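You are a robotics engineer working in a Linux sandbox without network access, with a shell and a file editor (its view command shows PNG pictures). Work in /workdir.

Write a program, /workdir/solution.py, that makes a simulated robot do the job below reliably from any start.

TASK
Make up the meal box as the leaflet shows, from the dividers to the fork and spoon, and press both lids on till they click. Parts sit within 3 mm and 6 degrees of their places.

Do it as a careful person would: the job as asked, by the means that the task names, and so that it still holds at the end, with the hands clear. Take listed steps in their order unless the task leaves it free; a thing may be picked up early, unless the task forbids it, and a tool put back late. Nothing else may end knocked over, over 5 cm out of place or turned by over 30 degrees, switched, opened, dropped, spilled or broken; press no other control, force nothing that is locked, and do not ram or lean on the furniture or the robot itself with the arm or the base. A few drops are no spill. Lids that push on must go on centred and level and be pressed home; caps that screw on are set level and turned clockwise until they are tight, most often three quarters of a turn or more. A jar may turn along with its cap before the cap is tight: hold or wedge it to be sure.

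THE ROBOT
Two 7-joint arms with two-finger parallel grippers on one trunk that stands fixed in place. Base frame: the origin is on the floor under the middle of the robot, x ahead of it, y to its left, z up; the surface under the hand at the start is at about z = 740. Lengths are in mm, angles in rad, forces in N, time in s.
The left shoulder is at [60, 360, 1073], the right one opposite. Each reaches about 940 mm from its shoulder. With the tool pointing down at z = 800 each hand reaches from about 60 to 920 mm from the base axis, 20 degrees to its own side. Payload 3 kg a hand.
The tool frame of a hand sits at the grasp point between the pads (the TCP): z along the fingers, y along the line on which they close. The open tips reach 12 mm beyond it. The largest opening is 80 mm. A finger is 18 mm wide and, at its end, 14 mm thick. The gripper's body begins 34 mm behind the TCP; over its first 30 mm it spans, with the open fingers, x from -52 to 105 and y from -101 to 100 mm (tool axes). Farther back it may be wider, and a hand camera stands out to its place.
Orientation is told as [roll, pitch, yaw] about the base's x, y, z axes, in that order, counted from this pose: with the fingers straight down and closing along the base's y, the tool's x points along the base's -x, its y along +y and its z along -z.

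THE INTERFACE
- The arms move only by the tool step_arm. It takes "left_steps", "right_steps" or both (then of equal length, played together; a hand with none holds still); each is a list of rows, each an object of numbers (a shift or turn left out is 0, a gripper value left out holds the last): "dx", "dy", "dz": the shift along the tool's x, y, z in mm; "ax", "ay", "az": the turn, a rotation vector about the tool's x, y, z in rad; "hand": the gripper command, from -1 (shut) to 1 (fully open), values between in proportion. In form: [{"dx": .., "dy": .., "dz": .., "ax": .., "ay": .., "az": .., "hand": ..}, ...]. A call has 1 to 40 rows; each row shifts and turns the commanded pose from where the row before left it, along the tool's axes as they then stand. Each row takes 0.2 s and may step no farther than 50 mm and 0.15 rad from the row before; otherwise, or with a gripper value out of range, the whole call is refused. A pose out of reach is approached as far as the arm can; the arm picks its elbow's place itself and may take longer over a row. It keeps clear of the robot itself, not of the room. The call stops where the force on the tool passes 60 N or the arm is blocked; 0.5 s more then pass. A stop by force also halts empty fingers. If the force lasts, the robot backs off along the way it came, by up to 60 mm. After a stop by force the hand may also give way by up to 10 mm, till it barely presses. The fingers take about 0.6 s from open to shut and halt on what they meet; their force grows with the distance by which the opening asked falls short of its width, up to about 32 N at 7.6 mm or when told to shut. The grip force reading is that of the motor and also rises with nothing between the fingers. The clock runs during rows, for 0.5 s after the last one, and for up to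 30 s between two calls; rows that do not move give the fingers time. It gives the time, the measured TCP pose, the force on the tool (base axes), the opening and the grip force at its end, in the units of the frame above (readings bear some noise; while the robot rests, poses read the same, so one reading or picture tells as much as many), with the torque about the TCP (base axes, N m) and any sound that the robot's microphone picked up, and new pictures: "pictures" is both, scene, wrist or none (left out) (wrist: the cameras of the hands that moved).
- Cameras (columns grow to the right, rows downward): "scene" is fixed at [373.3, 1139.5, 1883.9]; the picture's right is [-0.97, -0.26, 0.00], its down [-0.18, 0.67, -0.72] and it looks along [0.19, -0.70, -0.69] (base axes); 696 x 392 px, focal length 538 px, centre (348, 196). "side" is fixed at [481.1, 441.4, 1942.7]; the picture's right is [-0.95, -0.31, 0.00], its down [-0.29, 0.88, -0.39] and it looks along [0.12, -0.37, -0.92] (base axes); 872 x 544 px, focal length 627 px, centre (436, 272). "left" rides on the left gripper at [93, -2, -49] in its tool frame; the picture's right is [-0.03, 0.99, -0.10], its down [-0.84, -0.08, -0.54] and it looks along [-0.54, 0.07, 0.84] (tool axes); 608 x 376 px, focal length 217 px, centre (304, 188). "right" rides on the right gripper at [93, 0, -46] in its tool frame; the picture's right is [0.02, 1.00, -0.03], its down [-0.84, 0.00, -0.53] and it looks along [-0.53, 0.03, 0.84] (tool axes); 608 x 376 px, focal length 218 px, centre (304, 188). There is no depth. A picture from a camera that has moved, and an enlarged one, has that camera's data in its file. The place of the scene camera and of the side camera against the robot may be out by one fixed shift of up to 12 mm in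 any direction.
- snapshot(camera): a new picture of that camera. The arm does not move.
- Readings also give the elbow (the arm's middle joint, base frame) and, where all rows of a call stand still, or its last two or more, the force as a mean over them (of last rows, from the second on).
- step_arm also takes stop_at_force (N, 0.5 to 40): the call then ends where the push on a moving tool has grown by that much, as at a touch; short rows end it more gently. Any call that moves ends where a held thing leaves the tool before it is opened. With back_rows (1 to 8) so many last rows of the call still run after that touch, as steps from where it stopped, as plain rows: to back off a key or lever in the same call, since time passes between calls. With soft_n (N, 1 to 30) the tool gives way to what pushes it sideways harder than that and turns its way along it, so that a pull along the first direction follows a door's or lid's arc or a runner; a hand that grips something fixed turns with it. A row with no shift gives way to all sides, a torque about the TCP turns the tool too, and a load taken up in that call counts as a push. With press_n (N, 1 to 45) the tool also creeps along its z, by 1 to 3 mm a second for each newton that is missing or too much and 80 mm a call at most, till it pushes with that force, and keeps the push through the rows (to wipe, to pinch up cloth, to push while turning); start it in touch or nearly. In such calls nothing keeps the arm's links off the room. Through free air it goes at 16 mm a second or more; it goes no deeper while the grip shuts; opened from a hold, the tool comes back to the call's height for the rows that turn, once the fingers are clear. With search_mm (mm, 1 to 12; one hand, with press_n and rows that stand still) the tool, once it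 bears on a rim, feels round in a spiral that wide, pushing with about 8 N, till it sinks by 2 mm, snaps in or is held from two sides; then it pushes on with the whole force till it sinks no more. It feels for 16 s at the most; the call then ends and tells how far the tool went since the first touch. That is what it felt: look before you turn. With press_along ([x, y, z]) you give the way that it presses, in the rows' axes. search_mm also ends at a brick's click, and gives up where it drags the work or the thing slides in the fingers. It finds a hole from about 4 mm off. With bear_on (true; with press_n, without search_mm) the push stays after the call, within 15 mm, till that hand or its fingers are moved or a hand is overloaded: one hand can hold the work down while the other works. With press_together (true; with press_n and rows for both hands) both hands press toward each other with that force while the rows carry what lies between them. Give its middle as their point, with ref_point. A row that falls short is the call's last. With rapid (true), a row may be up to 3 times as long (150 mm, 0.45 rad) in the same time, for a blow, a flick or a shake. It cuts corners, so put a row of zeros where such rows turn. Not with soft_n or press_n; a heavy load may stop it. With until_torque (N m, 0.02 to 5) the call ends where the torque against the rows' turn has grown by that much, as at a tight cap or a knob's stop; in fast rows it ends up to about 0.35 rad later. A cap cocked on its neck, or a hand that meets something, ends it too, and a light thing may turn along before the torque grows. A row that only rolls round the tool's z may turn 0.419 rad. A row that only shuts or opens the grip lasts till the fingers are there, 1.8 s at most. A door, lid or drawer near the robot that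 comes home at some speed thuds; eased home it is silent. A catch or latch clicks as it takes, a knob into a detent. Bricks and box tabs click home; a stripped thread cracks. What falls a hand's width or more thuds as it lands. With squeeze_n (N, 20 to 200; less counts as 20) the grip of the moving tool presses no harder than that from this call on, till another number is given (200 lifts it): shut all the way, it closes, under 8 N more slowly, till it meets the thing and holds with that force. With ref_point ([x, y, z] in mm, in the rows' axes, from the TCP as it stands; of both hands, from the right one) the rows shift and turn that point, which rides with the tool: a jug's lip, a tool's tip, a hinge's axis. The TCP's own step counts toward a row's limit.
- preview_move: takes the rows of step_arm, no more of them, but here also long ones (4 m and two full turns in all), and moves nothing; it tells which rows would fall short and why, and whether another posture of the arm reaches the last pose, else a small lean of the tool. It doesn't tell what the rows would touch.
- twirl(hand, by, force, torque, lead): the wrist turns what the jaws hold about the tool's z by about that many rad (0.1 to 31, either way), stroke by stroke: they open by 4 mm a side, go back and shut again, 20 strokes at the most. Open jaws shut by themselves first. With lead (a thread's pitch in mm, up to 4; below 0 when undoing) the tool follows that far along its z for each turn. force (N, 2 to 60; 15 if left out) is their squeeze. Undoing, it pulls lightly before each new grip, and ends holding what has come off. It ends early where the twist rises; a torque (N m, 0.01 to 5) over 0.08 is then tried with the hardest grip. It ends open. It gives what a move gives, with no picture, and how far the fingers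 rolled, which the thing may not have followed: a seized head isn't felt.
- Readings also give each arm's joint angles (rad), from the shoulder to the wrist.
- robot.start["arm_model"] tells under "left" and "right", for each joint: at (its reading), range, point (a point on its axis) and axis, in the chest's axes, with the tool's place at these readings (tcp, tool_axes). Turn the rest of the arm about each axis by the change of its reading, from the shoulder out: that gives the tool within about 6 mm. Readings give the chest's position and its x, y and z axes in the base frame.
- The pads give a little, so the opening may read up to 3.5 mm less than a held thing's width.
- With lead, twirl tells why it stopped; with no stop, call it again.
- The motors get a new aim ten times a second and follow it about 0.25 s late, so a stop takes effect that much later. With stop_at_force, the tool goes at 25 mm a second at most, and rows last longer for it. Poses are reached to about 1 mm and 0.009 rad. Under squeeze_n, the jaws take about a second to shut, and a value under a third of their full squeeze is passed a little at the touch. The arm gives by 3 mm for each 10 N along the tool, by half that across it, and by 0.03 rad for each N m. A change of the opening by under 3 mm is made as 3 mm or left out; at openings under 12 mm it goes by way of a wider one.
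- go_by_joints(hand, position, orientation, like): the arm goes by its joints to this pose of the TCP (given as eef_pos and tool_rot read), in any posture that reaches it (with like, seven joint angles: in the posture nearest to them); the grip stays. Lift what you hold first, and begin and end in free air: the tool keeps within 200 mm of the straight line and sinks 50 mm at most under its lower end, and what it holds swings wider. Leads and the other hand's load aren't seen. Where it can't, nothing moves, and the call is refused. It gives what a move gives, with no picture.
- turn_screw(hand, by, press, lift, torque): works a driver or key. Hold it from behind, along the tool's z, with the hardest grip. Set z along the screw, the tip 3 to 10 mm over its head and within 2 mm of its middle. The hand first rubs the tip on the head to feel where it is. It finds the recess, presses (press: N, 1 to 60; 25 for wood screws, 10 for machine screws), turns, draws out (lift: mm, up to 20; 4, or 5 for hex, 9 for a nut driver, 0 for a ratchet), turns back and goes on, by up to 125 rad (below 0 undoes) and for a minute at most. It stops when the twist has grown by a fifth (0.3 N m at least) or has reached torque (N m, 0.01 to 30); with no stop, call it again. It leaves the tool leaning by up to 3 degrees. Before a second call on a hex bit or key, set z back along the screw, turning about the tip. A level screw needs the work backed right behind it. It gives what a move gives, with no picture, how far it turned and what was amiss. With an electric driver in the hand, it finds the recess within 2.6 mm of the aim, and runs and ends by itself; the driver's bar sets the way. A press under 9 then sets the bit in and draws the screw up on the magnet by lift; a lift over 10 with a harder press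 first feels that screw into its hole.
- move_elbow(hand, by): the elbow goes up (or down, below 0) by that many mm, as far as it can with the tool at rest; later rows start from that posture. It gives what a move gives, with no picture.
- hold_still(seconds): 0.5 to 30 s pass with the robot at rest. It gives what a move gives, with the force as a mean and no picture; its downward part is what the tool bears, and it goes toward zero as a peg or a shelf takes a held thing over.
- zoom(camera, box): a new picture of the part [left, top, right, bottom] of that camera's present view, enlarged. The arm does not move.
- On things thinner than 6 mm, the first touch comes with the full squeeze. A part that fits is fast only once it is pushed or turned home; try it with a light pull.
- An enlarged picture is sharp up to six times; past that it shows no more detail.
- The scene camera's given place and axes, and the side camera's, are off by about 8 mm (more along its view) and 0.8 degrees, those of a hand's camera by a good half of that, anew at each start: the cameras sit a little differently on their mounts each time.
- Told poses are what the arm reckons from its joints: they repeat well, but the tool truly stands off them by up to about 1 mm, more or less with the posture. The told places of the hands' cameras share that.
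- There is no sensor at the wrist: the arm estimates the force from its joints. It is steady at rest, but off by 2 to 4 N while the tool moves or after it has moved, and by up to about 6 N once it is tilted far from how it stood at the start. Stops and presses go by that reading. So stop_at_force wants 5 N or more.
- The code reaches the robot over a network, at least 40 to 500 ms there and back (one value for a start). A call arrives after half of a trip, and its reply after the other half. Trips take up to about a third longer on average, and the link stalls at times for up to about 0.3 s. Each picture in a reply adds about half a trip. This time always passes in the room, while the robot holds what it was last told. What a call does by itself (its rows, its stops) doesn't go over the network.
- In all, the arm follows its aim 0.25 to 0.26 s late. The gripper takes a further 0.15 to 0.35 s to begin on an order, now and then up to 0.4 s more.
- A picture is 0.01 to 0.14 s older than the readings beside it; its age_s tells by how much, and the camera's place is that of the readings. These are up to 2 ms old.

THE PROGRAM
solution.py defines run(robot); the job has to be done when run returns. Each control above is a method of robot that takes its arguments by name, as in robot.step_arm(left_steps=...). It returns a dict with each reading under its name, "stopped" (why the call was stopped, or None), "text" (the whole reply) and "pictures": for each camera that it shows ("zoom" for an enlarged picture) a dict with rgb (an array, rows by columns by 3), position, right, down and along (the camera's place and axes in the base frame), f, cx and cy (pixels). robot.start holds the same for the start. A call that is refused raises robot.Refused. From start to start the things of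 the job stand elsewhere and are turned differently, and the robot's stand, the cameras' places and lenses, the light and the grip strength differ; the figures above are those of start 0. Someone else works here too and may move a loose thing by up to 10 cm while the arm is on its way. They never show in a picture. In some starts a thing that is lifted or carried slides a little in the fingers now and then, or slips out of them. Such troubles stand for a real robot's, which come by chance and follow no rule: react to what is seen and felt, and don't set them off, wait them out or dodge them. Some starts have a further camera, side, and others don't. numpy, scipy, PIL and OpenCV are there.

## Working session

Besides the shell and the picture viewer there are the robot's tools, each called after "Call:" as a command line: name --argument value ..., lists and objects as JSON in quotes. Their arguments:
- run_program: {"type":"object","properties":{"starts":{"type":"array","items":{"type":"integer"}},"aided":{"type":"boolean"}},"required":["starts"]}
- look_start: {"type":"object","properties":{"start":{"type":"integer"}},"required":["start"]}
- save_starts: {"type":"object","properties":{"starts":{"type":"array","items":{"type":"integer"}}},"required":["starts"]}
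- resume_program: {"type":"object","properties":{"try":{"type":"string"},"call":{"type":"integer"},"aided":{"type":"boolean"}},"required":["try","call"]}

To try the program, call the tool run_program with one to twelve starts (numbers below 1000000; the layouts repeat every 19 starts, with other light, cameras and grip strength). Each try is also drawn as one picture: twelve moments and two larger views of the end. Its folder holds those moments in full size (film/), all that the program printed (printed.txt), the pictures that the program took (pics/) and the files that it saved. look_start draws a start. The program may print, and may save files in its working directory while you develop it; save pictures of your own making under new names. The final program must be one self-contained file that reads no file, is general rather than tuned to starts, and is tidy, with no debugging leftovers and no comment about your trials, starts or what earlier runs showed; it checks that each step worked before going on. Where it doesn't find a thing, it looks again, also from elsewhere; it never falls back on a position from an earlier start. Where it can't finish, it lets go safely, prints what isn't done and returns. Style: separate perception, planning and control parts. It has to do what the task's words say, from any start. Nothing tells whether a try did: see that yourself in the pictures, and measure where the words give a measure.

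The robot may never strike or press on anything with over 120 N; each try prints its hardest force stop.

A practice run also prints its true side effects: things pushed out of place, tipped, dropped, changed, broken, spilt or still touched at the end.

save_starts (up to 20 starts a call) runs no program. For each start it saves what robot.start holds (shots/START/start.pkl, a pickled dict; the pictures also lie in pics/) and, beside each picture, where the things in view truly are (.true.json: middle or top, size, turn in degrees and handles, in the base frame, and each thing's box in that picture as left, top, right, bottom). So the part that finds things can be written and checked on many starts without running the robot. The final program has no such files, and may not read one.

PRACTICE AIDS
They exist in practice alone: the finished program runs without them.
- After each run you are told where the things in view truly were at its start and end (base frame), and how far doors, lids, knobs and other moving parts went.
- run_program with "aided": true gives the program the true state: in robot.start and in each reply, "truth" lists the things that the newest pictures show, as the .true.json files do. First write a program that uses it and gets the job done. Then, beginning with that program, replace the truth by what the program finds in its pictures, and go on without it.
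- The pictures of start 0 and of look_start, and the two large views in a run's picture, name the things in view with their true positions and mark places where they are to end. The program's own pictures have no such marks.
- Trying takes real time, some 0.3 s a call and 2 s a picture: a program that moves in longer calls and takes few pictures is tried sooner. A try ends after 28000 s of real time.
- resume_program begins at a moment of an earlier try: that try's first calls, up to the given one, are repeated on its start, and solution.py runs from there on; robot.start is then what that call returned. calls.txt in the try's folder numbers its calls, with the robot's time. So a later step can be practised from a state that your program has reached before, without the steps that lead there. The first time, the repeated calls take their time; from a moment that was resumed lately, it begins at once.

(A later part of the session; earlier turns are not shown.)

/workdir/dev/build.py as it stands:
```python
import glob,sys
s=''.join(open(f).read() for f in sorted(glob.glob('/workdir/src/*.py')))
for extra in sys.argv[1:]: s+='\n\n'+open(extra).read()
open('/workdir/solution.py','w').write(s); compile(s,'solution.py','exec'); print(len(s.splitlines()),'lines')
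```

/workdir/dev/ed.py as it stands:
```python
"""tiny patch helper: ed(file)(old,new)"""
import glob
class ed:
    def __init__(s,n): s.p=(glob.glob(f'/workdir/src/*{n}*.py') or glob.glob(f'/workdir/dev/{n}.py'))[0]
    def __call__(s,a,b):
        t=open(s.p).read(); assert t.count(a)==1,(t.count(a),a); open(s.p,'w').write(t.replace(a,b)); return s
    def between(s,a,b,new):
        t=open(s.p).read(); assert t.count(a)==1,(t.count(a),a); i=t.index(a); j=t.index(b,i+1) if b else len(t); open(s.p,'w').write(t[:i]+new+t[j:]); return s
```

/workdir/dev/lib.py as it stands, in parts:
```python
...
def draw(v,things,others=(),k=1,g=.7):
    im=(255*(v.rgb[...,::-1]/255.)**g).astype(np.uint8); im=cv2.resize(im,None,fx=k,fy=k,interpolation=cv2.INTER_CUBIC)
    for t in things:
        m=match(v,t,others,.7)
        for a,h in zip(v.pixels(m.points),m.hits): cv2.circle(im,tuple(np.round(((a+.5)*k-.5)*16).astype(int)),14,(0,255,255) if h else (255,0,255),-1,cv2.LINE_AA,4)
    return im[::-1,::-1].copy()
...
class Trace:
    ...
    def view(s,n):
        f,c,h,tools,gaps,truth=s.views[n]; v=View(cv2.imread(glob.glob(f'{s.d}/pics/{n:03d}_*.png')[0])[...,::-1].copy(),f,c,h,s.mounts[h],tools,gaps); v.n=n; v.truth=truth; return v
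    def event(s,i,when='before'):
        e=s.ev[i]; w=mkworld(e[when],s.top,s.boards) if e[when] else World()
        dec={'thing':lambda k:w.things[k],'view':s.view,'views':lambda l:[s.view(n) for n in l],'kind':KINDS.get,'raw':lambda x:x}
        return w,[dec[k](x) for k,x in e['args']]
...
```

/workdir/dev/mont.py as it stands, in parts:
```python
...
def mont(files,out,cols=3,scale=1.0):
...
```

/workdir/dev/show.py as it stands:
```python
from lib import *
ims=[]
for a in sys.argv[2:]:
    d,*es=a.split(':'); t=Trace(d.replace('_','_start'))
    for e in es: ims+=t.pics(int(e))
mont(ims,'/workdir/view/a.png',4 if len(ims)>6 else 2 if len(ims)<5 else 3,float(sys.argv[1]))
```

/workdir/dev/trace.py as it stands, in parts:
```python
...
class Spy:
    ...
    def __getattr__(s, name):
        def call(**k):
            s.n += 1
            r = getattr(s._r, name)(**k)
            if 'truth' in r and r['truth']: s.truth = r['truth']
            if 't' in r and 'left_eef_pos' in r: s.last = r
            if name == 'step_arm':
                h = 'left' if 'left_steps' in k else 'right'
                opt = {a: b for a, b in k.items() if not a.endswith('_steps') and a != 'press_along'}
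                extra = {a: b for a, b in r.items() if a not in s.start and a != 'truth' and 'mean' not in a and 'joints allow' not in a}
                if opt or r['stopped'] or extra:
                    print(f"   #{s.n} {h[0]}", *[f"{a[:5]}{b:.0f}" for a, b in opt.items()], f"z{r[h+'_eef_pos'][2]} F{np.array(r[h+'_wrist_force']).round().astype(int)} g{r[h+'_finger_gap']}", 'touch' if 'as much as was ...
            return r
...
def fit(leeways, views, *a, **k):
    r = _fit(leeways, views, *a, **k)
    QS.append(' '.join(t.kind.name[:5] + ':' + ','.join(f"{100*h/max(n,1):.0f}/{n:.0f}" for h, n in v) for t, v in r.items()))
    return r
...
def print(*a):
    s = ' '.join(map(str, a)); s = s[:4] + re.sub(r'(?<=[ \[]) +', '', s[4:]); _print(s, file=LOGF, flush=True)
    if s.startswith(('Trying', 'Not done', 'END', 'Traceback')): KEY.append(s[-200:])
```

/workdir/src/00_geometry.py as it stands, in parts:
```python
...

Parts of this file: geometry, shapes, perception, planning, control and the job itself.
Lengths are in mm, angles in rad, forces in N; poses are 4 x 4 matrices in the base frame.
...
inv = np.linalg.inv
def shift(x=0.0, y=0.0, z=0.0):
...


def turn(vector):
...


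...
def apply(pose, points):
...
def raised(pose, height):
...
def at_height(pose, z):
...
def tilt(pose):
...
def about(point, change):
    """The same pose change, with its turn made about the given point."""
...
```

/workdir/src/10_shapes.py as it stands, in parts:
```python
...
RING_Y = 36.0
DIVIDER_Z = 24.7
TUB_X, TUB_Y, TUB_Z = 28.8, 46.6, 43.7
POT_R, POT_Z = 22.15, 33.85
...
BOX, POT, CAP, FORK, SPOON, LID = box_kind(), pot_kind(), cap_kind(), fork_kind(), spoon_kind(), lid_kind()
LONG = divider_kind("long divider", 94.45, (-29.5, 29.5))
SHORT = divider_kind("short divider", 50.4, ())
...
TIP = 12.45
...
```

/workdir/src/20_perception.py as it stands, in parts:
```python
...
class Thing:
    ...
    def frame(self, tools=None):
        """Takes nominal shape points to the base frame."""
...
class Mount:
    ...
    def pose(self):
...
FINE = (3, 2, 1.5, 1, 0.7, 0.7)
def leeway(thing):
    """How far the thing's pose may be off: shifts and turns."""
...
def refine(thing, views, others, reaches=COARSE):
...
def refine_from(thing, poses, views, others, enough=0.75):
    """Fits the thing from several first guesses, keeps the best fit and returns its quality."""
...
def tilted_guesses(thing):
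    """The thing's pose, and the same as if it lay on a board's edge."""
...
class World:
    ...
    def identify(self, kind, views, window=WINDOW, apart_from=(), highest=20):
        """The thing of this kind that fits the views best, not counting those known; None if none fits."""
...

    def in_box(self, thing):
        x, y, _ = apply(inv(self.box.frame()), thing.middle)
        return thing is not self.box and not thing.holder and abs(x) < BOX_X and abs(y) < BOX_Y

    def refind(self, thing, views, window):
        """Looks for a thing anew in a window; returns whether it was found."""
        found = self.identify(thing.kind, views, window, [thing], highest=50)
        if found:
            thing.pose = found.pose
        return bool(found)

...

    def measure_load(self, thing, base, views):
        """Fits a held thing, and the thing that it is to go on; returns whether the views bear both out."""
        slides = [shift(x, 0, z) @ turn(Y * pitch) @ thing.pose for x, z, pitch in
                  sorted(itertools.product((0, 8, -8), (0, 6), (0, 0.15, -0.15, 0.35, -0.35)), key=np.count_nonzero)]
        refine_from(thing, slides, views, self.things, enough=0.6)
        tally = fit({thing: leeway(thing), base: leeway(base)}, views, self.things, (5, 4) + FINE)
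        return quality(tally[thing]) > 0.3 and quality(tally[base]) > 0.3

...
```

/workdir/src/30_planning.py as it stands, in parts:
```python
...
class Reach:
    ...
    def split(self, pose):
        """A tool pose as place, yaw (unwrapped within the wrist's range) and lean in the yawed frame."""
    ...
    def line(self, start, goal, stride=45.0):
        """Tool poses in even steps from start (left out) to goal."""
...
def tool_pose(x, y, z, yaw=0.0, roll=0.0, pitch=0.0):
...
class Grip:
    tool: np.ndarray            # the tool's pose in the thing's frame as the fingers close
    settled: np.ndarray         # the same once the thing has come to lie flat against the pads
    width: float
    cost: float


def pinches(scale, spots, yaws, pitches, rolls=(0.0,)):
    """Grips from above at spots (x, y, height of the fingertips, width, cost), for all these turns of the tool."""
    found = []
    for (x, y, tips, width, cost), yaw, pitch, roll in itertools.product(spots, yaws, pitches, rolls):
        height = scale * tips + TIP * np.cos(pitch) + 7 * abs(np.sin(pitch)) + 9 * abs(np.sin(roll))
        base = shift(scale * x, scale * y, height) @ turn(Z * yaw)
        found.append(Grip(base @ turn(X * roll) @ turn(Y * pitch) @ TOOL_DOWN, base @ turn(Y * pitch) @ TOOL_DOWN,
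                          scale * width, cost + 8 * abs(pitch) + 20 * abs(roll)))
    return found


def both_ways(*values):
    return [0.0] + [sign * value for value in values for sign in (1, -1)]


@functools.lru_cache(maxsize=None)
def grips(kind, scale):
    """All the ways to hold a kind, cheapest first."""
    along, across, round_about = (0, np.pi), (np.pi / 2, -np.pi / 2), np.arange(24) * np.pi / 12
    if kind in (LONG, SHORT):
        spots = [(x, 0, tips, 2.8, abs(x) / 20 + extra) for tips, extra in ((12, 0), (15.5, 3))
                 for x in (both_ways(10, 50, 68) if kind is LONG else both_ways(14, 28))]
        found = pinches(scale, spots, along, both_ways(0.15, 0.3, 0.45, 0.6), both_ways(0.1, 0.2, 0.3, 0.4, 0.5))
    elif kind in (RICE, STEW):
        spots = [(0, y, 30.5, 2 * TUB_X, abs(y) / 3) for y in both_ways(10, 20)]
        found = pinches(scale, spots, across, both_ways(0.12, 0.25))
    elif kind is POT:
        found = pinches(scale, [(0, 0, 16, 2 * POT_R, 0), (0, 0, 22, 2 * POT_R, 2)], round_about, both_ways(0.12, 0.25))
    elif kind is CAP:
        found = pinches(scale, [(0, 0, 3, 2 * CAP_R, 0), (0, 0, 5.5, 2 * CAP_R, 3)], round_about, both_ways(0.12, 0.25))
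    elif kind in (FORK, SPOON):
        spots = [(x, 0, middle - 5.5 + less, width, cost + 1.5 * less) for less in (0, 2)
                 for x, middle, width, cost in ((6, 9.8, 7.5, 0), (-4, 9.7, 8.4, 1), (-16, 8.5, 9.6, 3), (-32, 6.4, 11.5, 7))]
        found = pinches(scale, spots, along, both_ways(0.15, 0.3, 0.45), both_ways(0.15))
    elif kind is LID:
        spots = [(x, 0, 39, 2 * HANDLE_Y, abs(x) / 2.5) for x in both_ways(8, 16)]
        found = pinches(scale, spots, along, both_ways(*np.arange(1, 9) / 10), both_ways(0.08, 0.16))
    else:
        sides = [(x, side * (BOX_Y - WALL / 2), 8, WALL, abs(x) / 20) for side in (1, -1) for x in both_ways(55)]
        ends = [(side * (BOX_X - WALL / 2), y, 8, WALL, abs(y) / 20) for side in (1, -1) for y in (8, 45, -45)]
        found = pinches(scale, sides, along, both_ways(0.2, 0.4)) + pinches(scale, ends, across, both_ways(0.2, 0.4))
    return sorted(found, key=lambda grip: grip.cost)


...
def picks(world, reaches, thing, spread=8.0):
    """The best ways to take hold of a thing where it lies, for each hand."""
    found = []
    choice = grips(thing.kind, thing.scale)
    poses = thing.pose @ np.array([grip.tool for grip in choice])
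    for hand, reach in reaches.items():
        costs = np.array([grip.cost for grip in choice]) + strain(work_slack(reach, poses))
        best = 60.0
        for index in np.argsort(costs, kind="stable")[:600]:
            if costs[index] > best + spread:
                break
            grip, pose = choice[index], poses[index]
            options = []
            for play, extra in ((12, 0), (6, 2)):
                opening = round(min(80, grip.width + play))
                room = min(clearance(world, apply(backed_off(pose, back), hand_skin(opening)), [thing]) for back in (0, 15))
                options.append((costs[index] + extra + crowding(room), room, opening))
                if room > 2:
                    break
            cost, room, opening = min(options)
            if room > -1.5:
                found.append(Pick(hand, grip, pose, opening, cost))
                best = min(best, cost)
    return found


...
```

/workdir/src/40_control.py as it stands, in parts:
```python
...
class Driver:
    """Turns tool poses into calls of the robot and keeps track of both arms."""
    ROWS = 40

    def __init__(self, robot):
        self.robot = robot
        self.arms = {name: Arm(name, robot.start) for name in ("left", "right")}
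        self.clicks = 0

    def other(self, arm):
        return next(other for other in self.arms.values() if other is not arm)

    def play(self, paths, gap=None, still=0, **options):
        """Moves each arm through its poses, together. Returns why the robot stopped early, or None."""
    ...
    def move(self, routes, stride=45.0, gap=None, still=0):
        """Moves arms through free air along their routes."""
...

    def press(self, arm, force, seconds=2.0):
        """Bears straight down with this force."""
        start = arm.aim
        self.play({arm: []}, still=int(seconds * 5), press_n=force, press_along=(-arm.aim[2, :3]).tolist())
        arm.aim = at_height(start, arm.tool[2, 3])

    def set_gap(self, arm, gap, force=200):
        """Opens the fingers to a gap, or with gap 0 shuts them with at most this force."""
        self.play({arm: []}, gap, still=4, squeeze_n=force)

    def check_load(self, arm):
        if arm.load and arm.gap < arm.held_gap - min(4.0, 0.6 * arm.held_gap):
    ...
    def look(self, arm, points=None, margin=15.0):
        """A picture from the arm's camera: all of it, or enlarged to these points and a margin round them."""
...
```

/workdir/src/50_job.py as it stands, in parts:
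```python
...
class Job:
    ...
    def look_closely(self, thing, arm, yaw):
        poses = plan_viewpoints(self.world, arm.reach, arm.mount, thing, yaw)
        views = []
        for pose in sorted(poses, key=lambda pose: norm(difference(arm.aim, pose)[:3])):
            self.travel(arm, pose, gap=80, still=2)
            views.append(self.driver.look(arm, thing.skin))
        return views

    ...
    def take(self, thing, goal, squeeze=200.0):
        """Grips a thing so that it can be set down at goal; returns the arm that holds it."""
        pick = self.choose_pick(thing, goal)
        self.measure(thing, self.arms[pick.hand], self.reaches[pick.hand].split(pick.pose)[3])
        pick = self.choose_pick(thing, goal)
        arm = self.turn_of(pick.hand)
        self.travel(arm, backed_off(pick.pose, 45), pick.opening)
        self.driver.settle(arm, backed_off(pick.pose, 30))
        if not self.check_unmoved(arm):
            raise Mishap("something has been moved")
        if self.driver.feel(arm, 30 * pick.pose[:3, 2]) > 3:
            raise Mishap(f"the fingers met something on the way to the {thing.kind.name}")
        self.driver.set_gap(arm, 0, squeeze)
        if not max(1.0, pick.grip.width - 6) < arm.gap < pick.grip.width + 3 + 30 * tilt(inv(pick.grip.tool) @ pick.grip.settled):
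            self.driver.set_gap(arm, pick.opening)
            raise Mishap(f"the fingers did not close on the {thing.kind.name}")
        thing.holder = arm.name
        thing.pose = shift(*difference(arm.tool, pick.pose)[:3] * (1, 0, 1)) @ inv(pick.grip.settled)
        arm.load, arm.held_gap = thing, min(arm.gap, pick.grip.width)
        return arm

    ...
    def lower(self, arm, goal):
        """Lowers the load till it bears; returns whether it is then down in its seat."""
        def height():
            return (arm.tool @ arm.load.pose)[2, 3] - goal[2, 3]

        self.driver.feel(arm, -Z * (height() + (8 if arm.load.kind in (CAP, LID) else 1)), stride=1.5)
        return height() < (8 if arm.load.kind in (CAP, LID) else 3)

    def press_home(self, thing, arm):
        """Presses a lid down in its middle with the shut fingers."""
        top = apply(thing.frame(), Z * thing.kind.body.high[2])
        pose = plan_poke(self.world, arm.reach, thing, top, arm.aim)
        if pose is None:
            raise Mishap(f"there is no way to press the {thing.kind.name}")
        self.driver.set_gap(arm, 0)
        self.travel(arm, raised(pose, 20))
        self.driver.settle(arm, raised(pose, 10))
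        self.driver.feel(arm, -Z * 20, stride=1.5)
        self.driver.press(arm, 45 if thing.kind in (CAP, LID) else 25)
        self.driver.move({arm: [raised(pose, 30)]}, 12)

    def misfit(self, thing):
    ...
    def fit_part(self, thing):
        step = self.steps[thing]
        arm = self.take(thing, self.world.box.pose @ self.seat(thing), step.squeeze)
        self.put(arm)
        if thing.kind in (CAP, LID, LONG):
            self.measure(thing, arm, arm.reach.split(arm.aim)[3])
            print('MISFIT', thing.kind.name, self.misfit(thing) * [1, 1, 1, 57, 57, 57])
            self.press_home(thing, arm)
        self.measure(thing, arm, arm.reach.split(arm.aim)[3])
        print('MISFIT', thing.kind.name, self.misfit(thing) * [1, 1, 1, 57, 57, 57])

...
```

```bash
cd /workdir && cut -c1-200 runs/009_start0/trace.txt | head -90; grep -h MISFIT runs/009_*/trace.txt
```

```text
  E0 find_box -> box[694.5 -68. 753.8] | 
  E1 calibrate -> | 
  E2 find_leaflet -> | 
  E3 calibrate -> | 
  E4 identify -> long divider[903.1 164.4 760.2] | 
  E5 identify -> short divider[837.4 213.6 760.3] | 
  E6 identify -> short divider[785.9 215.7 760.9] | 
  E7 identify -> rice tub[700.9 271.2 770.4] | 
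  E8 identify -> stew tub[654.8 164.5 770.2] | 
  E9 identify -> sauce pot[774.3 348.6 766.9] | 
  E10 identify -> pot lid[660.7 409.3 751.2] | 
  E11 identify -> fork[651.5 -328. 764.3] | 
  E12 identify -> spoon[526. -352.7 745.3] | 
  E13 identify -> box lid[781.6 -343.6 778.4] | 
#35 take box[695.1 -68.3 754.2]
   choose_pick pick right [0. -88.2 20.4] z[0.0, 0.0, -1.0] open 15 cost 0.0
  E14 measure box[694.8 -68.4 754.3] -> True d[-0.2 -0.2 0.1 0. 0. 0. ] | box:100/353,95/308
   choose_pick pick right [0. -88.2 20.4] z[0.0, 0.0, -1.0] open 15 cost 0.0
  E15 missing -> | box:86/269 fork:76/51 box l:0/0
   #43 r stop_8 z758.5 F[0 -1 2] g14.8 
   #44 r squee200 z758.6 F[0 -1 1] g2.9 
   #47 r stop_8 z758.7 F[-1 -1 1] g2.9 
   #48 r squee200 z757.7 F[-1 0 0] g11.9 
  E16 measure box[685.9 -17.5 754.2] -> True d[-0.3 0.7 0. 0. 0. -0. ] | box:100/275,94/250
#53 take long divider[903.1 164.4 760.2] 200.00
   choose_pick pick left [67.7 0. 27.9] z[-0.0, -0.39, -0.92] open 15 cost 14.3
  E17 measure long divider[903.3 163.6 761.4] -> True d[-0.7 -0.3 1.3 -0.2 0.1 0.1] | long :91/171,91/241
   choose_pick pick left [49.8 0. 27.9] z[-0.0, -0.39, -0.92] open 15 cost 13.4
  E18 missing -> | long :97/87 short:100/80 short:36/11
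   #63 l stop_8 z777.2 F[0 1 -1] g15.1 
   #64 l squee200 z778.2 F[-2 3 -2] g3.5 
#64 put left
  E19 measure_load long divider(held) box[686.4 -17.3 754.4] -> True d[-0.3 -0.5 4.1 0.4 2. 0.6] d[0.5 0.2 0.1 -0. 0. -0.1] | long :100/40,100/64,82/129,85/232 box:68/250,62/245,77/218,51/148
   #73 l stop_8 z800.2 F[1 0 0] g2.0 
   #75 l stop_8 z773.0 F[1 1 0] g2.0 touch {'stopped in row 20 (left hand)': "the force on the tool changed by as much as was asked; the commanded pose now lies on the row's line, as far along as the 
   lowered to 2.7 True
   #76 l squee200 z773.0 F[1 0 0] g12.2 
  E20 measure long divider[687.3 -33.6 757.1] -> True d[-0.9 -1.1 -1.5 -0.1 0.2 -0.5] | long :94/141,93/168
MISFIT long divider [2.4 0.9 1.1 0. -0.1 -0.5]
#82 press_home long divider[687.3 -33.6 757.1] left
   #83 l squee200 z891.4 F[1 0 -1] g0.0 
   #87 l stop_8 z781.9 F[0 2 4] g0.0 touch {'stopped in row 12 (left hand)': "the force on the tool changed by as much as was asked; the commanded pose now lies on the row's line, as far along as the 
   #88 l press25 z781.5 F[-3 3 24] g0.0 
Trying again: the left arm did not get through (it fell short).
#90 recover
#91 take long divider[687.3 -33.6 757.1] 200.00
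   choose_pick pick right [0. 0. 24.4] z[0.0, 0.0, -1.0] open 15 cost 0.0
  E21 measure long divider[687.9 -33.3 755.8] -> True d[-0.5 -0.3 -1.2 -0.2 0. 0. ] | long :88/160,95/162
   choose_pick pick right [0. 0. 24.4] z[0.0, 0.0, -1.0] open 15 cost 0.0
  E22 missing -> | box:67/349 long :93/136
   #101 r stop_8 z768.7 F[1 -2 0] g14.8 
   #102 r squee200 z768.8 F[1 -2 1] g2.0 
#102 put right
  E23 measure_load long divider(held) box[689.2 -17.3 754.4] -> True d[0.4 -0.1 0.2 -0.4 0. -0.1] d[2.7 0.3 0.1 0. -0. -0.6] | long :100/116,100/124,97/78,95/154 box:100/324,100/247,100/261,99/159
   #111 r stop_8 z798.2 F[-1 -1 1] g2.0 
   #114 r stop_8 z769.0 F[1 0 2] g2.0 
   lowered to 0.2 True
   #115 r squee200 z767.9 F[0 -1 0] g12.2 
  E24 measure long divider[687.7 -34.5 756. ] -> True d[-0.4 -0.2 -0.2 -0.1 -0. -0. ] | long :91/167,90/166
MISFIT long divider [0.3 -0.3 0. 0.1 -0.1 -0.2]
#121 press_home long divider[687.7 -34.5 756. ] right
   #122 r squee200 z880.3 F[0 0 1] g0.0 
   #126 r stop_8 z780.5 F[1 0 2] g0.0 touch {'stopped in row 13 (right hand)': "the force on the tool changed by as much as was asked; the commanded pose now lies on the row's line, as far along as th
   #127 r press25 z780.4 F[-5 -3 25] g0.0 
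Trying again: the right arm did not get through (it fell short).
#129 recover
#130 take long divider[687.7 -34.5 756. ] 200.00
   choose_pick pick right [0. 0. 24.4] z[0.0, 0.0, -1.0] open 15 cost 0.0
  E25 measure long divider[688.4 -33.8 755.8] -> True d[-0.6 -0.8 -0.2 -0.2 0. 0.1] | long :92/167,87/166
   choose_pick pick right [0. 0. 24.4] z[0.0, 0.0, -1.0] open 15 cost 0.0
  E26 missing -> | box:100/346 long :97/146
   #138 r stop_8 z768.4 F[0 0 1] g15.1 
   #139 r squee200 z768.4 F[-1 0 1] g2.3 
#139 put right
  E27 measure_load long divider(held) box[689.8 -18.5 754.5] -> True d[0.3 -0.4 0.4 -1.2 0. -0. ] d[0.8 -1.1 0. 0. 0. -0.2] | long :98/118,100/125,95/78,98/154 box:100/340,100/249,100/260,100/155
   #148 r stop_8 z798.0 F[0 -1 0] g2.3 
   #150 r stop_8 z768.5 F[0 -1 3] g2.3 
   lowered to 0.3 True
   #151 r squee200 z766.9 F[0 1 1] g12.2 
  E28 measure long divider[687.9 -39. 756. ] -> True d[0.2 2.8 -0.3 -0.3 0.1 0. ] | long :93/169,87/165
MISFIT long divider [0.2 -3.6 0. 0. -0.1 0.1]
#157 press_home long divider[687.9 -39. 756. ] right
   #158 r squee200 z880.6 F[0 -1 0] g0.0 
   #162 r stop_8 z780.7 F[0 0 1] g0.0 touch {'stopped in row 12 (right hand)': "the force on the tool changed by as much as was asked; the commanded pose now lies on the row's line, as far along as th
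   #163 r press25 z780.4 F[-7 -2 25] g0.0 
Trying again: the right arm did not get through (it fell short).
#165 recover
#166 take long divider[687.9 -39. 756. ] 200.00
   choose_pick pick left [0. 0. 24.4] z[0.0, 0.0, -1.0] open 15 cost 0.0
  E29 measure long divider[689. -38.6 756.7] -> True d[-1.1 -0.5 0.7 0.1 -0. -0.1] | long :92/173,92/142
MISFIT long divider [2.4 0.9 1.1 0. -0.1 -0.5]
MISFIT long divider [0.3 -0.3 0. 0.1 -0.1 -0.2]
MISFIT long divider [0.2 -3.6 0. 0. -0.1 0.1]
MISFIT long divider [1.5 0.5 -0.3 0.2 -0.1 0.2]
MISFIT long divider [1.2 0.7 0.5 0.1 -0.1 -0.1]
MISFIT long divider [0.7 0.7 0.1 0.1 -0.2 0.1]
MISFIT long divider [0.4 0.6 0.3 0.2 -0.2 -0.2]
MISFIT long divider [0.5 -0.2 0.1 0.2 -0.2 -0.1]
MISFIT long divider [0.1 0.5 0.5 0.1 -0.2 0. ]
MISFIT long divider [1.5 -0.1 0.5 0.1 -0.2 0. ]
MISFIT long divider [-0.9 0.2 -0.5 -0.2 0.2 -0. ]
MISFIT long divider [-0.8 -0.3 -0.4 -0.2 0.2 0.1]
MISFIT long divider [-0.9 -0.9 -0.3 -0.2 0.2 0. ]
MISFIT long divider [-0.9 0.1 -0.1 -0.3 0.2 0.1]
MISFIT long divider [0.3 1.4 -0.5 -0.2 0.2 0.2]
```

View /workdir/runs/009_start0/film.png

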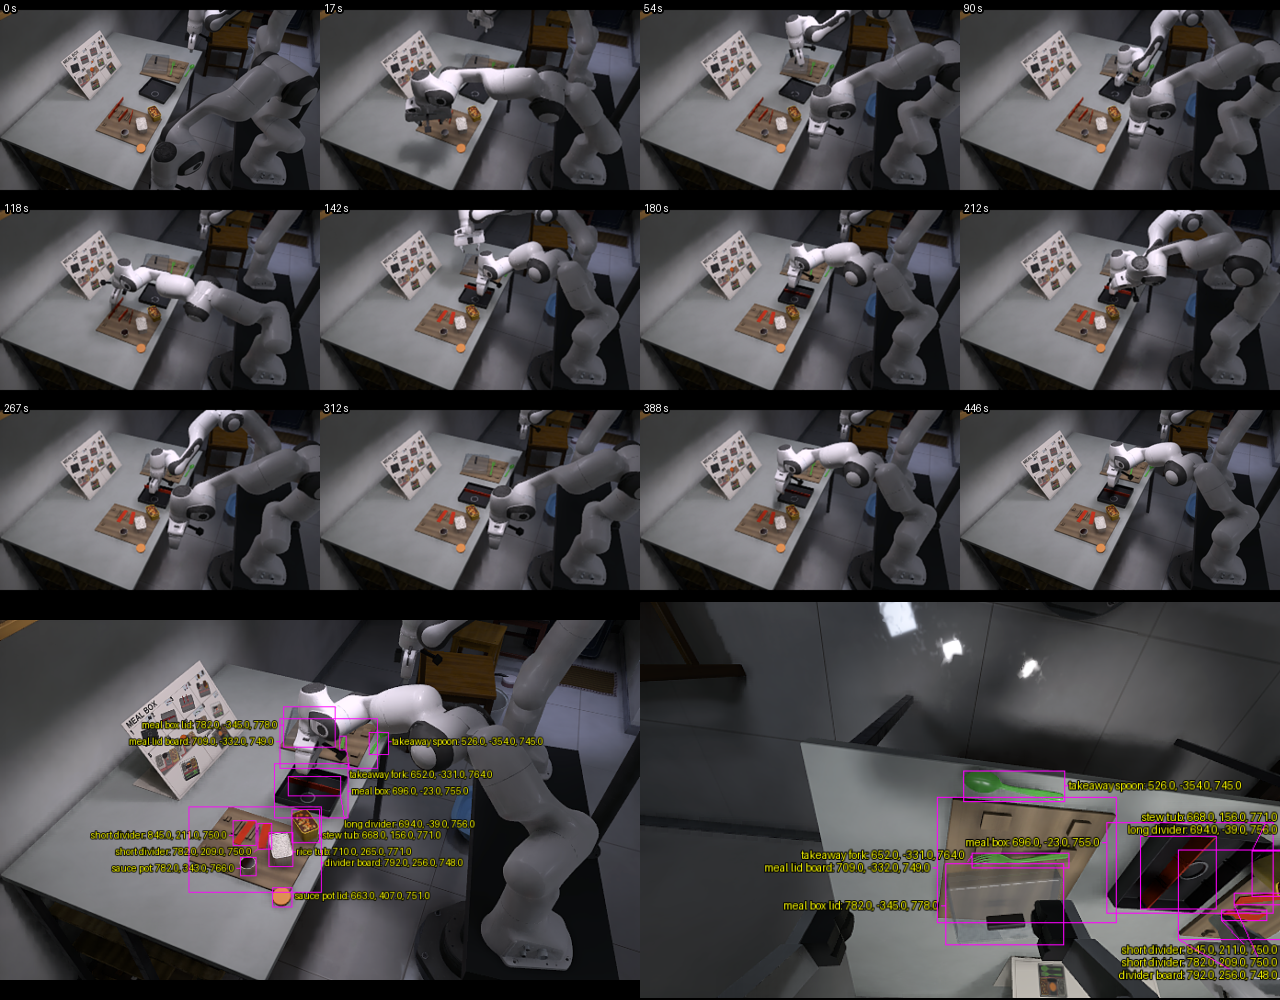

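```bash
cd /workdir && ls runs/009_start0/pics | tr '\n' ' ' | cut -c1-900; sed -n 55,72p runs/009_start0/calls.txt | cut -c1-220; cat dev/mont.py; python3 dev/mont.py view/a.png 2 1.0 runs/009_start0/pics/05[57]* runs/009_start0/pics/06[0-9]* runs/009_start0/film/04*
```

```text
000_left.json 000_left.png 000_right.json 000_right.png 000_scene.json 000_scene.png 000_side.json 000_side.png 002_left.json 002_left.png 003_right.json 003_right.png 005_zoom.json 005_zoom.png 006_zoom.json 006_zoom.png 009_zoom.json 009_zoom.png 010_zoom.json 010_zoom.png 013_left.json 013_left.png 014_right.json 014_right.png 016_left.json 016_left.png 017_right.json 017_right.png 020_left.json 020_left.png 021_right.json 021_right.png 023_left.json 023_left.png 024_right.json 024_right.png 028_zoom.json 028_zoom.png 031_zoom.json 031_zoom.png 033_zoom.json 033_zoom.png 037_zoom.json 037_zoom.png 040_zoom.json 040_zoom.png 042_zoom.json 042_zoom.png 045_zoom.json 045_zoom.png 047_zoom.json 047_zoom.png 051_right.json 051_right.png 063_zoom.json 063_zoom.png 065_zoom.json 065_zoom.png 069_zoom.json 069_zoom.png 072_zoom.json 072_zoom.png 077_left.json 077_left.png 083_left.json 083_le
55 113.8 s step_arm
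56 114.0 s zoom
57 117.5 s step_arm
58 117.8 s zoom
59 121.7 s step_arm
60 123.1 s step_arm
61 124.4 s step_arm
62 124.6 s snapshot
63 127.9 s step_arm
64 129.8 s step_arm
65 131.4 s step_arm
66 136.2 s step_arm
67 136.4 s snapshot
68 136.6 s zoom
69 142.0 s step_arm
70 142.1 s zoom
71 142.4 s zoom
72 143.9 s step_arm
import sys,cv2,numpy as np
def mont(files,out,cols=3,scale=1.0):
    ims=[cv2.imread(f) if isinstance(f,str) else f for f in files]
    h=max(i.shape[0] for i in ims);w=max(i.shape[1] for i in ims)
    rows=(len(ims)+cols-1)//cols
    M=np.zeros((rows*h,cols*w,3),np.uint8)
    for k,i in enumerate(ims):
        r,c=divmod(k,cols);M[r*h:r*h+i.shape[0],c*w:c*w+i.shape[1]]=i
        if isinstance(files[k],str): cv2.putText(M,files[k][-32:],(c*w+4,r*h+14),0,0.45,(0,255,255),1)
    if scale!=1: M=cv2.resize(M,None,fx=scale,fy=scale,interpolation=cv2.INTER_AREA if scale<1 else cv2.INTER_CUBIC)
    cv2.imwrite(out,M)
if __name__=='__main__':
    mont(sys.argv[4:],sys.argv[1],int(sys.argv[2]),float(sys.argv[3]))[ WARN:0@0.007] global loadsave.cpp:275 findDecoder imread_('runs/009_start0/pics/05[57]*'): can't open/read file: check file path/integrity
Traceback (most recent call last):
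  File "/workdir/dev/mont.py", line 13, in <module>
    mont(sys.argv[4:],sys.argv[1],int(sys.argv[2]),float(sys.argv[3]))
    ~~~~^^^^^^^^^^^^^^^^^^^^^^^^^^^^^^^^^^^^^^^^^^^^^^^^^^^^^^^^^^^^^^
  File "/workdir/dev/mont.py", line 4, in mont
    h=max(i.shape[0] for i in ims);w=max(i.shape[1] for i in ims)
  File "/workdir/dev/mont.py", line 4, in <genexpr>
    h=max(i.shape[0] for i in ims);w=max(i.shape[1] for i in ims)
          ^^^^^^^
AttributeError: 'NoneType' object has no attribute 'shape'
```

View /workdir/view/a.png

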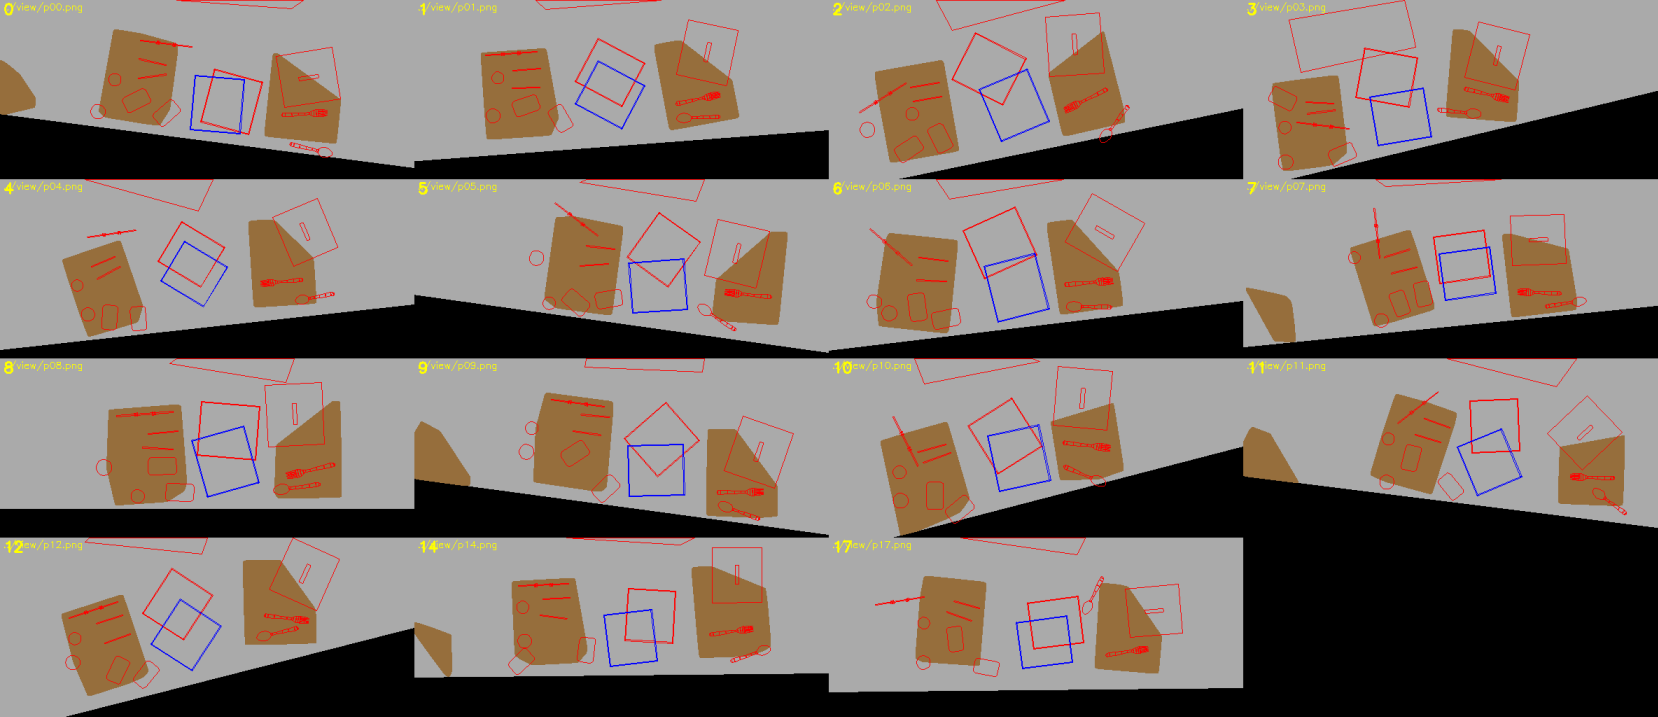

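```bash
cd /workdir/dev && python3 - <<'E'
from ed import ed
e=ed('lib')
e("cv2.imread(glob.glob(f'{s.d}/pics/{n:03d}_*.png')[0])","cv2.imread(s.files[n])")
e("        for h,m in s.ev[-1]","        s.files=dict(zip(sorted(s.views),sorted([f for f in glob.glob(d+'/pics/*.png') if '/000_' not in f],key=lambda f:int(os.path.basename(f).split('_')[0]))))\n        for h,m in s.ev[-1]")
E
cat > raw.py <<'E'
from lib import *
ims=[]
for a in sys.argv[3:]:
    d,*es=a.split(':'); t=Trace(d.replace('_','_start'))
    for e in es:
        if e[0]=='f': ims+=glob.glob(f'{t.d}/film/{int(e[1:]):02d}_*')
        elif e[0]=='E': ims+=[draw(v,[]) for x in t.event(int(e[1:]))[1] for v in (x if isinstance(x,list) else [x]) if isinstance(v,View)]
        else: ims.append(draw(t.view(int(e)),[]))
mont(ims,'/workdir/view/a.png',int(sys.argv[1]),float(sys.argv[2]))
E
python3 -c "
from lib import *
t=Trace('009_start0'); print(len(t.views),len(glob.glob(t.d+'/pics/*.png')))"
python3 raw.py 2 1 009_0:56:58:62:67
```

```text
70 74
```

View /workdir/view/a.png

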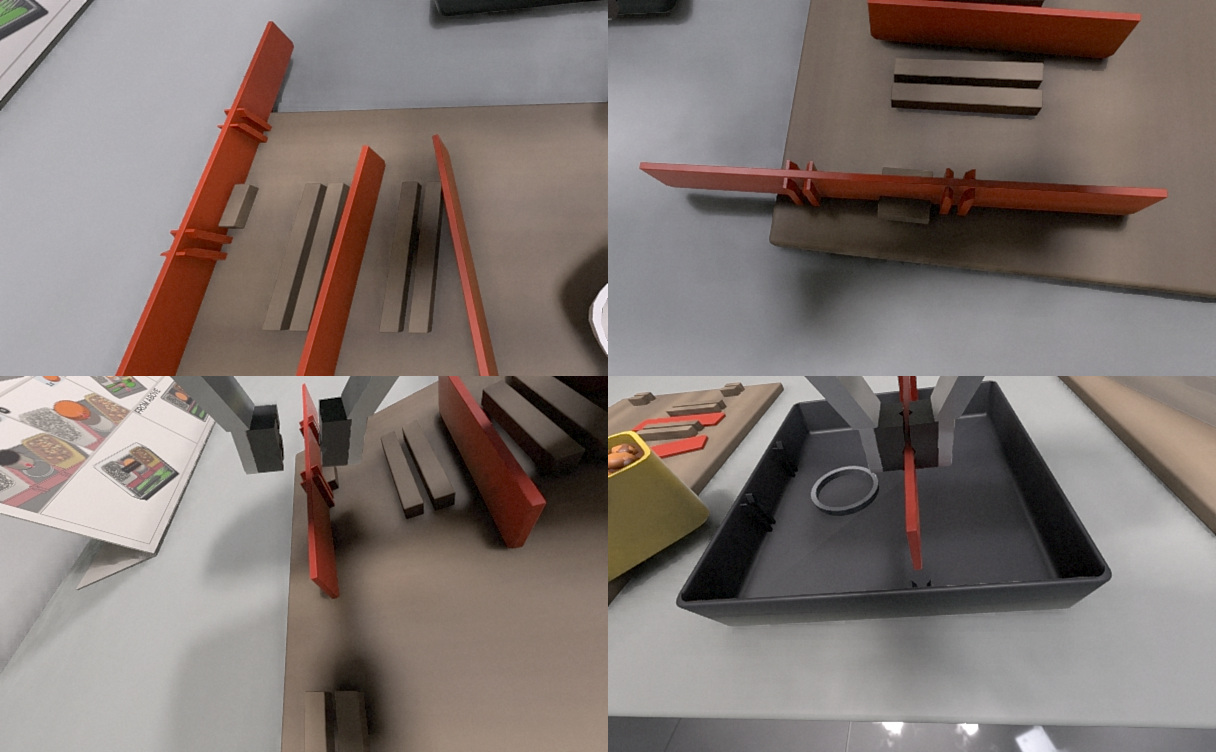

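```bash
cd /workdir/dev
python3 - <<'E'
from ed import ed
e=ed('planning')
e.between('''    """Grips from above at spots''','def both_ways','''    """Grips from above at spots (x, y, height of the fingertips, width, cost), for all these turns of the tool.

    A tool that leans along its closing line tips the thing as it shuts, so it is set to tip it about its foot.
    """
    found = []
    for (x, y, tips, width, cost), yaw, pitch, roll in itertools.product(spots, yaws, pitches, rolls):
        height = scale * tips + TIP * np.cos(pitch) + 7 * abs(np.sin(pitch)) + 14 * abs(np.sin(roll))
        foot, tool = shift(scale * x, scale * y, 4.5) @ turn(Z * yaw), tool_pose(0, 0, height - 4.5, pitch=pitch)
        found.append(Grip(foot @ turn(X * roll) @ tool, foot @ tool, scale * width,
                          cost + 8 * abs(pitch) + 20 * abs(roll) + 100 * roll ** 2))
    return found


def rib_grips(scale):
    """Grips on a pair of the long divider's ribs: these let the tool lean across it without tipping it."""
    found = []
    for x, side, way, lean in itertools.product((RIB_X, -RIB_X), (1, -1), (1, -1), np.arange(2, 8) / 10):
        y = side * (1.4 + (4.3 + 4.5 * np.cos(lean) + 8.2 * np.sin(lean)) / scale)
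        found += pinches(scale, [(x, y, 10, 10, 4)], [way * np.pi / 2], [side * way * lean])
    return found


''')
e("both_ways(0.1, 0.2, 0.3, 0.4, 0.5))\n","both_ways(0.07, 0.14, 0.22, 0.3, 0.4))\n        found += rib_grips(scale) if kind is LONG else []\n")
e('''    cost: float


def pinches''','''    cost: float

    @property
    def roll(self):
        return tilt(inv(self.tool) @ self.settled)


def pinches''')
e("grip.width + play))","grip.width + play + 40 * grip.roll))")
e=ed('shapes')
e("DIVIDER_Z = 24.7\n","DIVIDER_Z, RIB_X = 24.7, 29.5\n")
e("(-29.5, 29.5))","(-RIB_X, RIB_X))")
e=ed('control')
e.between("    def press(","    def set_gap",'''    def press(self, arm, force, seconds=2.0):
        """Bears straight down with this force and lifts off; returns the height that the tool got down to."""
        start = arm.aim
        self.play({arm: []}, still=int(seconds * 5), press_n=force, press_along=(-start[2, :3]).tolist())
        lowest = arm.tool[2, 3]
        arm.aim = at_height(start, lowest - self.GIVE * max(arm.force[2], 0))
        self.play({arm: arm.reach.line(arm.aim, raised(start, 15), 10)}, still=3)
        arm.aim = arm.tool
        return lowest

''')
e("    ROWS = 40\n","    ROWS = 40\n    GIVE = 0.3          # mm for each newton along the tool\n")
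e=ed('perception')
e.between("    def refind(","    def measure_load",'''    def shift_contents(self, before):
        """Takes what is in the box along with it, after the box was found to have left this pose."""
        old = replace(self.box, pose=before)
        for thing in self.things:
            if self.in_box(thing, old):
                thing.pose = self.box.pose @ inv(before) @ thing.pose

    def refind(self, thing, views, window):
        """Looks for a thing anew in a window; returns whether it was found."""
        found = self.identify(thing.kind, views, window, [thing], highest=50)
        if found:
            thing.pose = found.pose
        return bool(found)

    def measure(self, thing, views):
        """Fits a lying thing to close views; returns whether each of them bears it out."""
        if self.in_box(thing):
            self.measure(self.box, views)
        before = thing.pose
        guesses = [before] if thing.kind is BOX else tilted_guesses(thing)
        merit = refine_from(thing, guesses, views, self.things)
        if thing.kind in (FORK, SPOON):
            over = about(thing.middle, turn(thing.pose[:3, 0] * np.pi)) @ thing.pose
            merit = refine_from(thing, [thing.pose, over], views, self.things, enough=1)
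        tally = refine(thing, views, self.things, FINE[-2:])
        if not views or merit < 0.4 or min(map(quality, tally)) < 0.25:
            thing.pose = before
            return False
        if thing is self.box:
            self.shift_contents(before)
        return True

''')
e('''    def in_box(self, thing):
        x, y, _ = apply(inv(self.box.frame()), thing.middle)''','''    def in_box(self, thing, box=None):
        x, y, _ = apply(inv((box or self.box).frame()), thing.middle)''')
e('''        tally = fit({thing: leeway(thing), base: leeway(base)}, views, self.things, (5, 4) + FINE)
''','''        if base is not self.box:
            self.measure(self.box, views)
        before = self.box.pose
        tally = fit({thing: leeway(thing), base: leeway(base)}, views, self.things, (5, 4) + FINE)
        self.shift_contents(before)
''')
e=ed('job')
e("30 * tilt(inv(pick.grip.tool) @ pick.grip.settled)","30 * pick.grip.roll")
e("(CAP, LID, LONG)","(CAP, LID)")
e("        self.driver.move({arm: [raised(pose, 30)]}, 12)\n","")
e("""            views.append(self.driver.look(arm, thing.skin))
        return views""","""            views.append(self.driver.look(arm, (self.world.box if self.world.in_box(thing) else thing).skin))
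        return views""")
e=ed('trace')
e("and 'joints allow' not in a}","and 'joints allow' not in a and 'as much as was asked' not in str(b)}")
E
cd .. && python3 dev/build.py dev/trace.py
```

```text
1785 lines
```

Call:
run_program --starts '[0,2,4]' --aided true

```text
start 0: the program ran to its end; ended at 631 s after 363 calls; force stops 0; side effects: none; picture: runs/010_start0/film.png
truly, at the start (base frame, mm): meal box middle [695.0, -69.0, 755.0], turned -15.0 degrees; long divider middle [903.0, 163.0, 761.0], turned -97.0 degrees; short divider middle [837.0, 213.0, 761.0], turned 77.0 degrees; short divider middle [786.0, 215.0, 761.0], turned 98.0 degrees; rice tub middle [700.0, 270.0, 771.0], turned -153.0 degrees; stew tub middle [655.0, 162.0, 771.0], turned 42.0 degrees; sauce pot middle [774.0, 347.0, 766.0], turned 79.0 degrees; takeaway fork middle [652.0, -331.0, 764.0], turned -87.0 degrees; takeaway spoon middle [526.0, -354.0, 745.0], turned -104.0 degrees; sauce pot lid middle [661.0, 408.0, 752.0], turned -113.0 degrees; meal box lid middle [782.0, -345.0, 778.0], turned 98.0 degrees; meal lid board middle [709.0, -332.0, 749.0], turned -96.0 degrees
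truly, at the end (base frame, mm): meal box middle [688.0, -25.0, 755.0], turned -5.0 degrees; long divider middle [687.0, -41.0, 756.0], turned -5.0 degrees; short divider middle [721.0, 9.0, 756.0], turned -95.0 degrees; short divider middle [663.0, 14.0, 756.0], turned 85.0 degrees; rice tub middle [629.0, 17.0, 766.0], turned 175.0 degrees; stew tub middle [754.0, 6.0, 766.0], turned -5.0 degrees; sauce pot middle [691.0, 13.0, 761.0], turned 74.0 degrees; takeaway fork middle [686.0, -54.0, 749.0], turned -8.0 degrees; takeaway spoon middle [683.0, -83.0, 749.0], turned -6.0 degrees; sauce pot lid middle [691.0, 13.0, 778.0], turned -41.0 degrees; meal box lid middle [688.0, -25.0, 792.0], turned 175.0 degrees; meal lid board middle [709.0, -332.0, 749.0], turned -96.0 degrees; divider board middle [782.0, 260.0, 748.0], turned -99.0 degrees
END t 630.5 calls 363 views 123 cpu 52

start 2: the program ran to its end; ended at 717 s after 347 calls; force stops 0; side effects: none; picture: runs/010_start2/film.png
truly, at the start (base frame, mm): meal box middle [812.0, 186.0, 763.0], turned 63.0 degrees; long divider middle [709.0, 565.0, 770.0], turned -57.0 degrees; short divider middle [755.0, 415.0, 770.0], turned 100.0 degrees; short divider middle [704.0, 407.0, 770.0], turned 100.0 degrees; rice tub middle [564.0, 361.0, 780.0], turned -63.0 degrees; stew tub middle [525.0, 473.0, 780.0], turned -145.0 degrees; sauce pot middle [652.0, 461.0, 774.0], turned -159.0 degrees; takeaway fork middle [702.0, -159.0, 768.0], turned 116.0 degrees; takeaway spoon middle [616.0, -262.0, 757.0], turned 143.0 degrees; sauce pot lid middle [595.0, 621.0, 754.0], turned -11.0 degrees; meal box lid middle [900.0, -120.0, 787.0], turned 3.0 degrees; divider board middle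 [660.0, 446.0, 756.0], turned -80.0 degrees; meal lid board middle [762.0, -151.0, 756.0], turned -77.0 degrees
truly, at the end (base frame, mm): meal box middle [684.0, 99.0, 763.0], turned 23.0 degrees; long divider middle [690.0, 84.0, 765.0], turned 23.0 degrees; short divider middle [641.0, 122.0, 765.0], turned 113.0 degrees; short divider middle [697.0, 146.0, 765.0], turned 113.0 degrees; rice tub middle [610.0, 108.0, 774.0], turned -157.0 degrees; stew tub middle [729.0, 159.0, 774.0], turned -157.0 degrees; sauce pot middle [668.0, 133.0, 769.0], turned -152.0 degrees; takeaway fork middle [702.0, 60.0, 758.0], turned 22.0 degrees; takeaway spoon middle [618.0, -262.0, 757.0], turned 144.0 degrees; sauce pot lid middle [668.0, 133.0, 787.0], turned -46.0 degrees; meal box lid middle [903.0, -118.0, 787.0], turned 4.0 degrees; meal lid board middle [765.0, -150.0, 756.0], turned -77.0 degrees; divider board middle [660.0, 446.0, 756.0], turned -80.0 degrees
Trying again: something has been moved.
Trying again: the fingers met something on the way to the spoon.
Trying again: the fingers met something on the way to the spoon.
Trying again: the fingers met something on the way to the spoon.
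Trying again: the fingers met something on the way to the spoon.
Trying again: the fingers met something on the way to the spoon.
empt(self.fit_part, thing)
 ~~~~~~~~~~~~^^^^^^^^^^^^^^^^^^^^^^
 File "solution.py", line 1692, in attempt
 raise Unfinished("the attempts are used up")
<run_path>.Unfinished: the attempts are used up

END t 717.0 calls 347 views 120 cpu 72

start 4: the program ran to its end; ended at 708 s after 434 calls; force stops 0; side effects: none; picture: runs/010_start4/film.png
truly, at the start (base frame, mm): meal box middle [790.0, 76.0, 755.0], turned -121.0 degrees; long divider middle [863.0, 360.0, 752.0], turned 98.0 degrees; short divider middle [763.0, 389.0, 761.0], turned 113.0 degrees; short divider middle [725.0, 370.0, 761.0], turned 119.0 degrees; rice tub middle [561.0, 265.0, 769.0], turned -85.0 degrees; stew tub middle [565.0, 367.0, 769.0], turned 87.0 degrees; sauce pot middle [679.0, 483.0, 765.0], turned -92.0 degrees; takeaway fork middle [693.0, -247.0, 765.0], turned 95.0 degrees; takeaway spoon middle [638.0, -366.0, 757.0], turned 101.0 degrees; sauce pot lid middle [576.0, 445.0, 755.0], turned -43.0 degrees; meal box lid middle [871.0, -329.0, 774.0], turned -157.0 degrees; divider board middle [668.0, 388.0, 749.0], turned -71.0 degrees; meal lid board middle [763.0, -250.0, 750.0], turned -86.0 degrees
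truly, at the end (base frame, mm): meal box middle [718.0, 71.0, 755.0], turned -121.0 degrees; long divider middle [705.0, 79.0, 756.0], turned -121.0 degrees; short divider middle [733.0, 31.0, 756.0], turned 149.0 degrees; short divider middle [761.0, 78.0, 756.0], turned 149.0 degrees; rice tub middle [776.0, 104.0, 765.0], turned -121.0 degrees; stew tub middle [716.0, 3.0, 765.0], turned 59.0 degrees; sauce pot middle [747.0, 53.0, 760.0], turned -49.0 degrees; takeaway fork middle [694.0, 84.0, 750.0], turned -124.0 degrees; takeaway spoon middle [671.0, 100.0, 750.0], turned -122.0 degrees; sauce pot lid middle [747.0, 53.0, 776.0], turned -15.0 degrees; meal box lid middle [718.0, 71.0, 789.0], turned -121.0 degrees; divider board middle [668.0, 389.0, 749.0], turned -71.0 degrees; meal lid board middle [764.0, -250.0, 750.0], turned -86.0 degrees
Trying again: the stew tub slipped out of the fingers.
Trying again: something has been moved.
Trying again: something has been moved.
END t 707.9 calls 434 views 151 cpu 55
```

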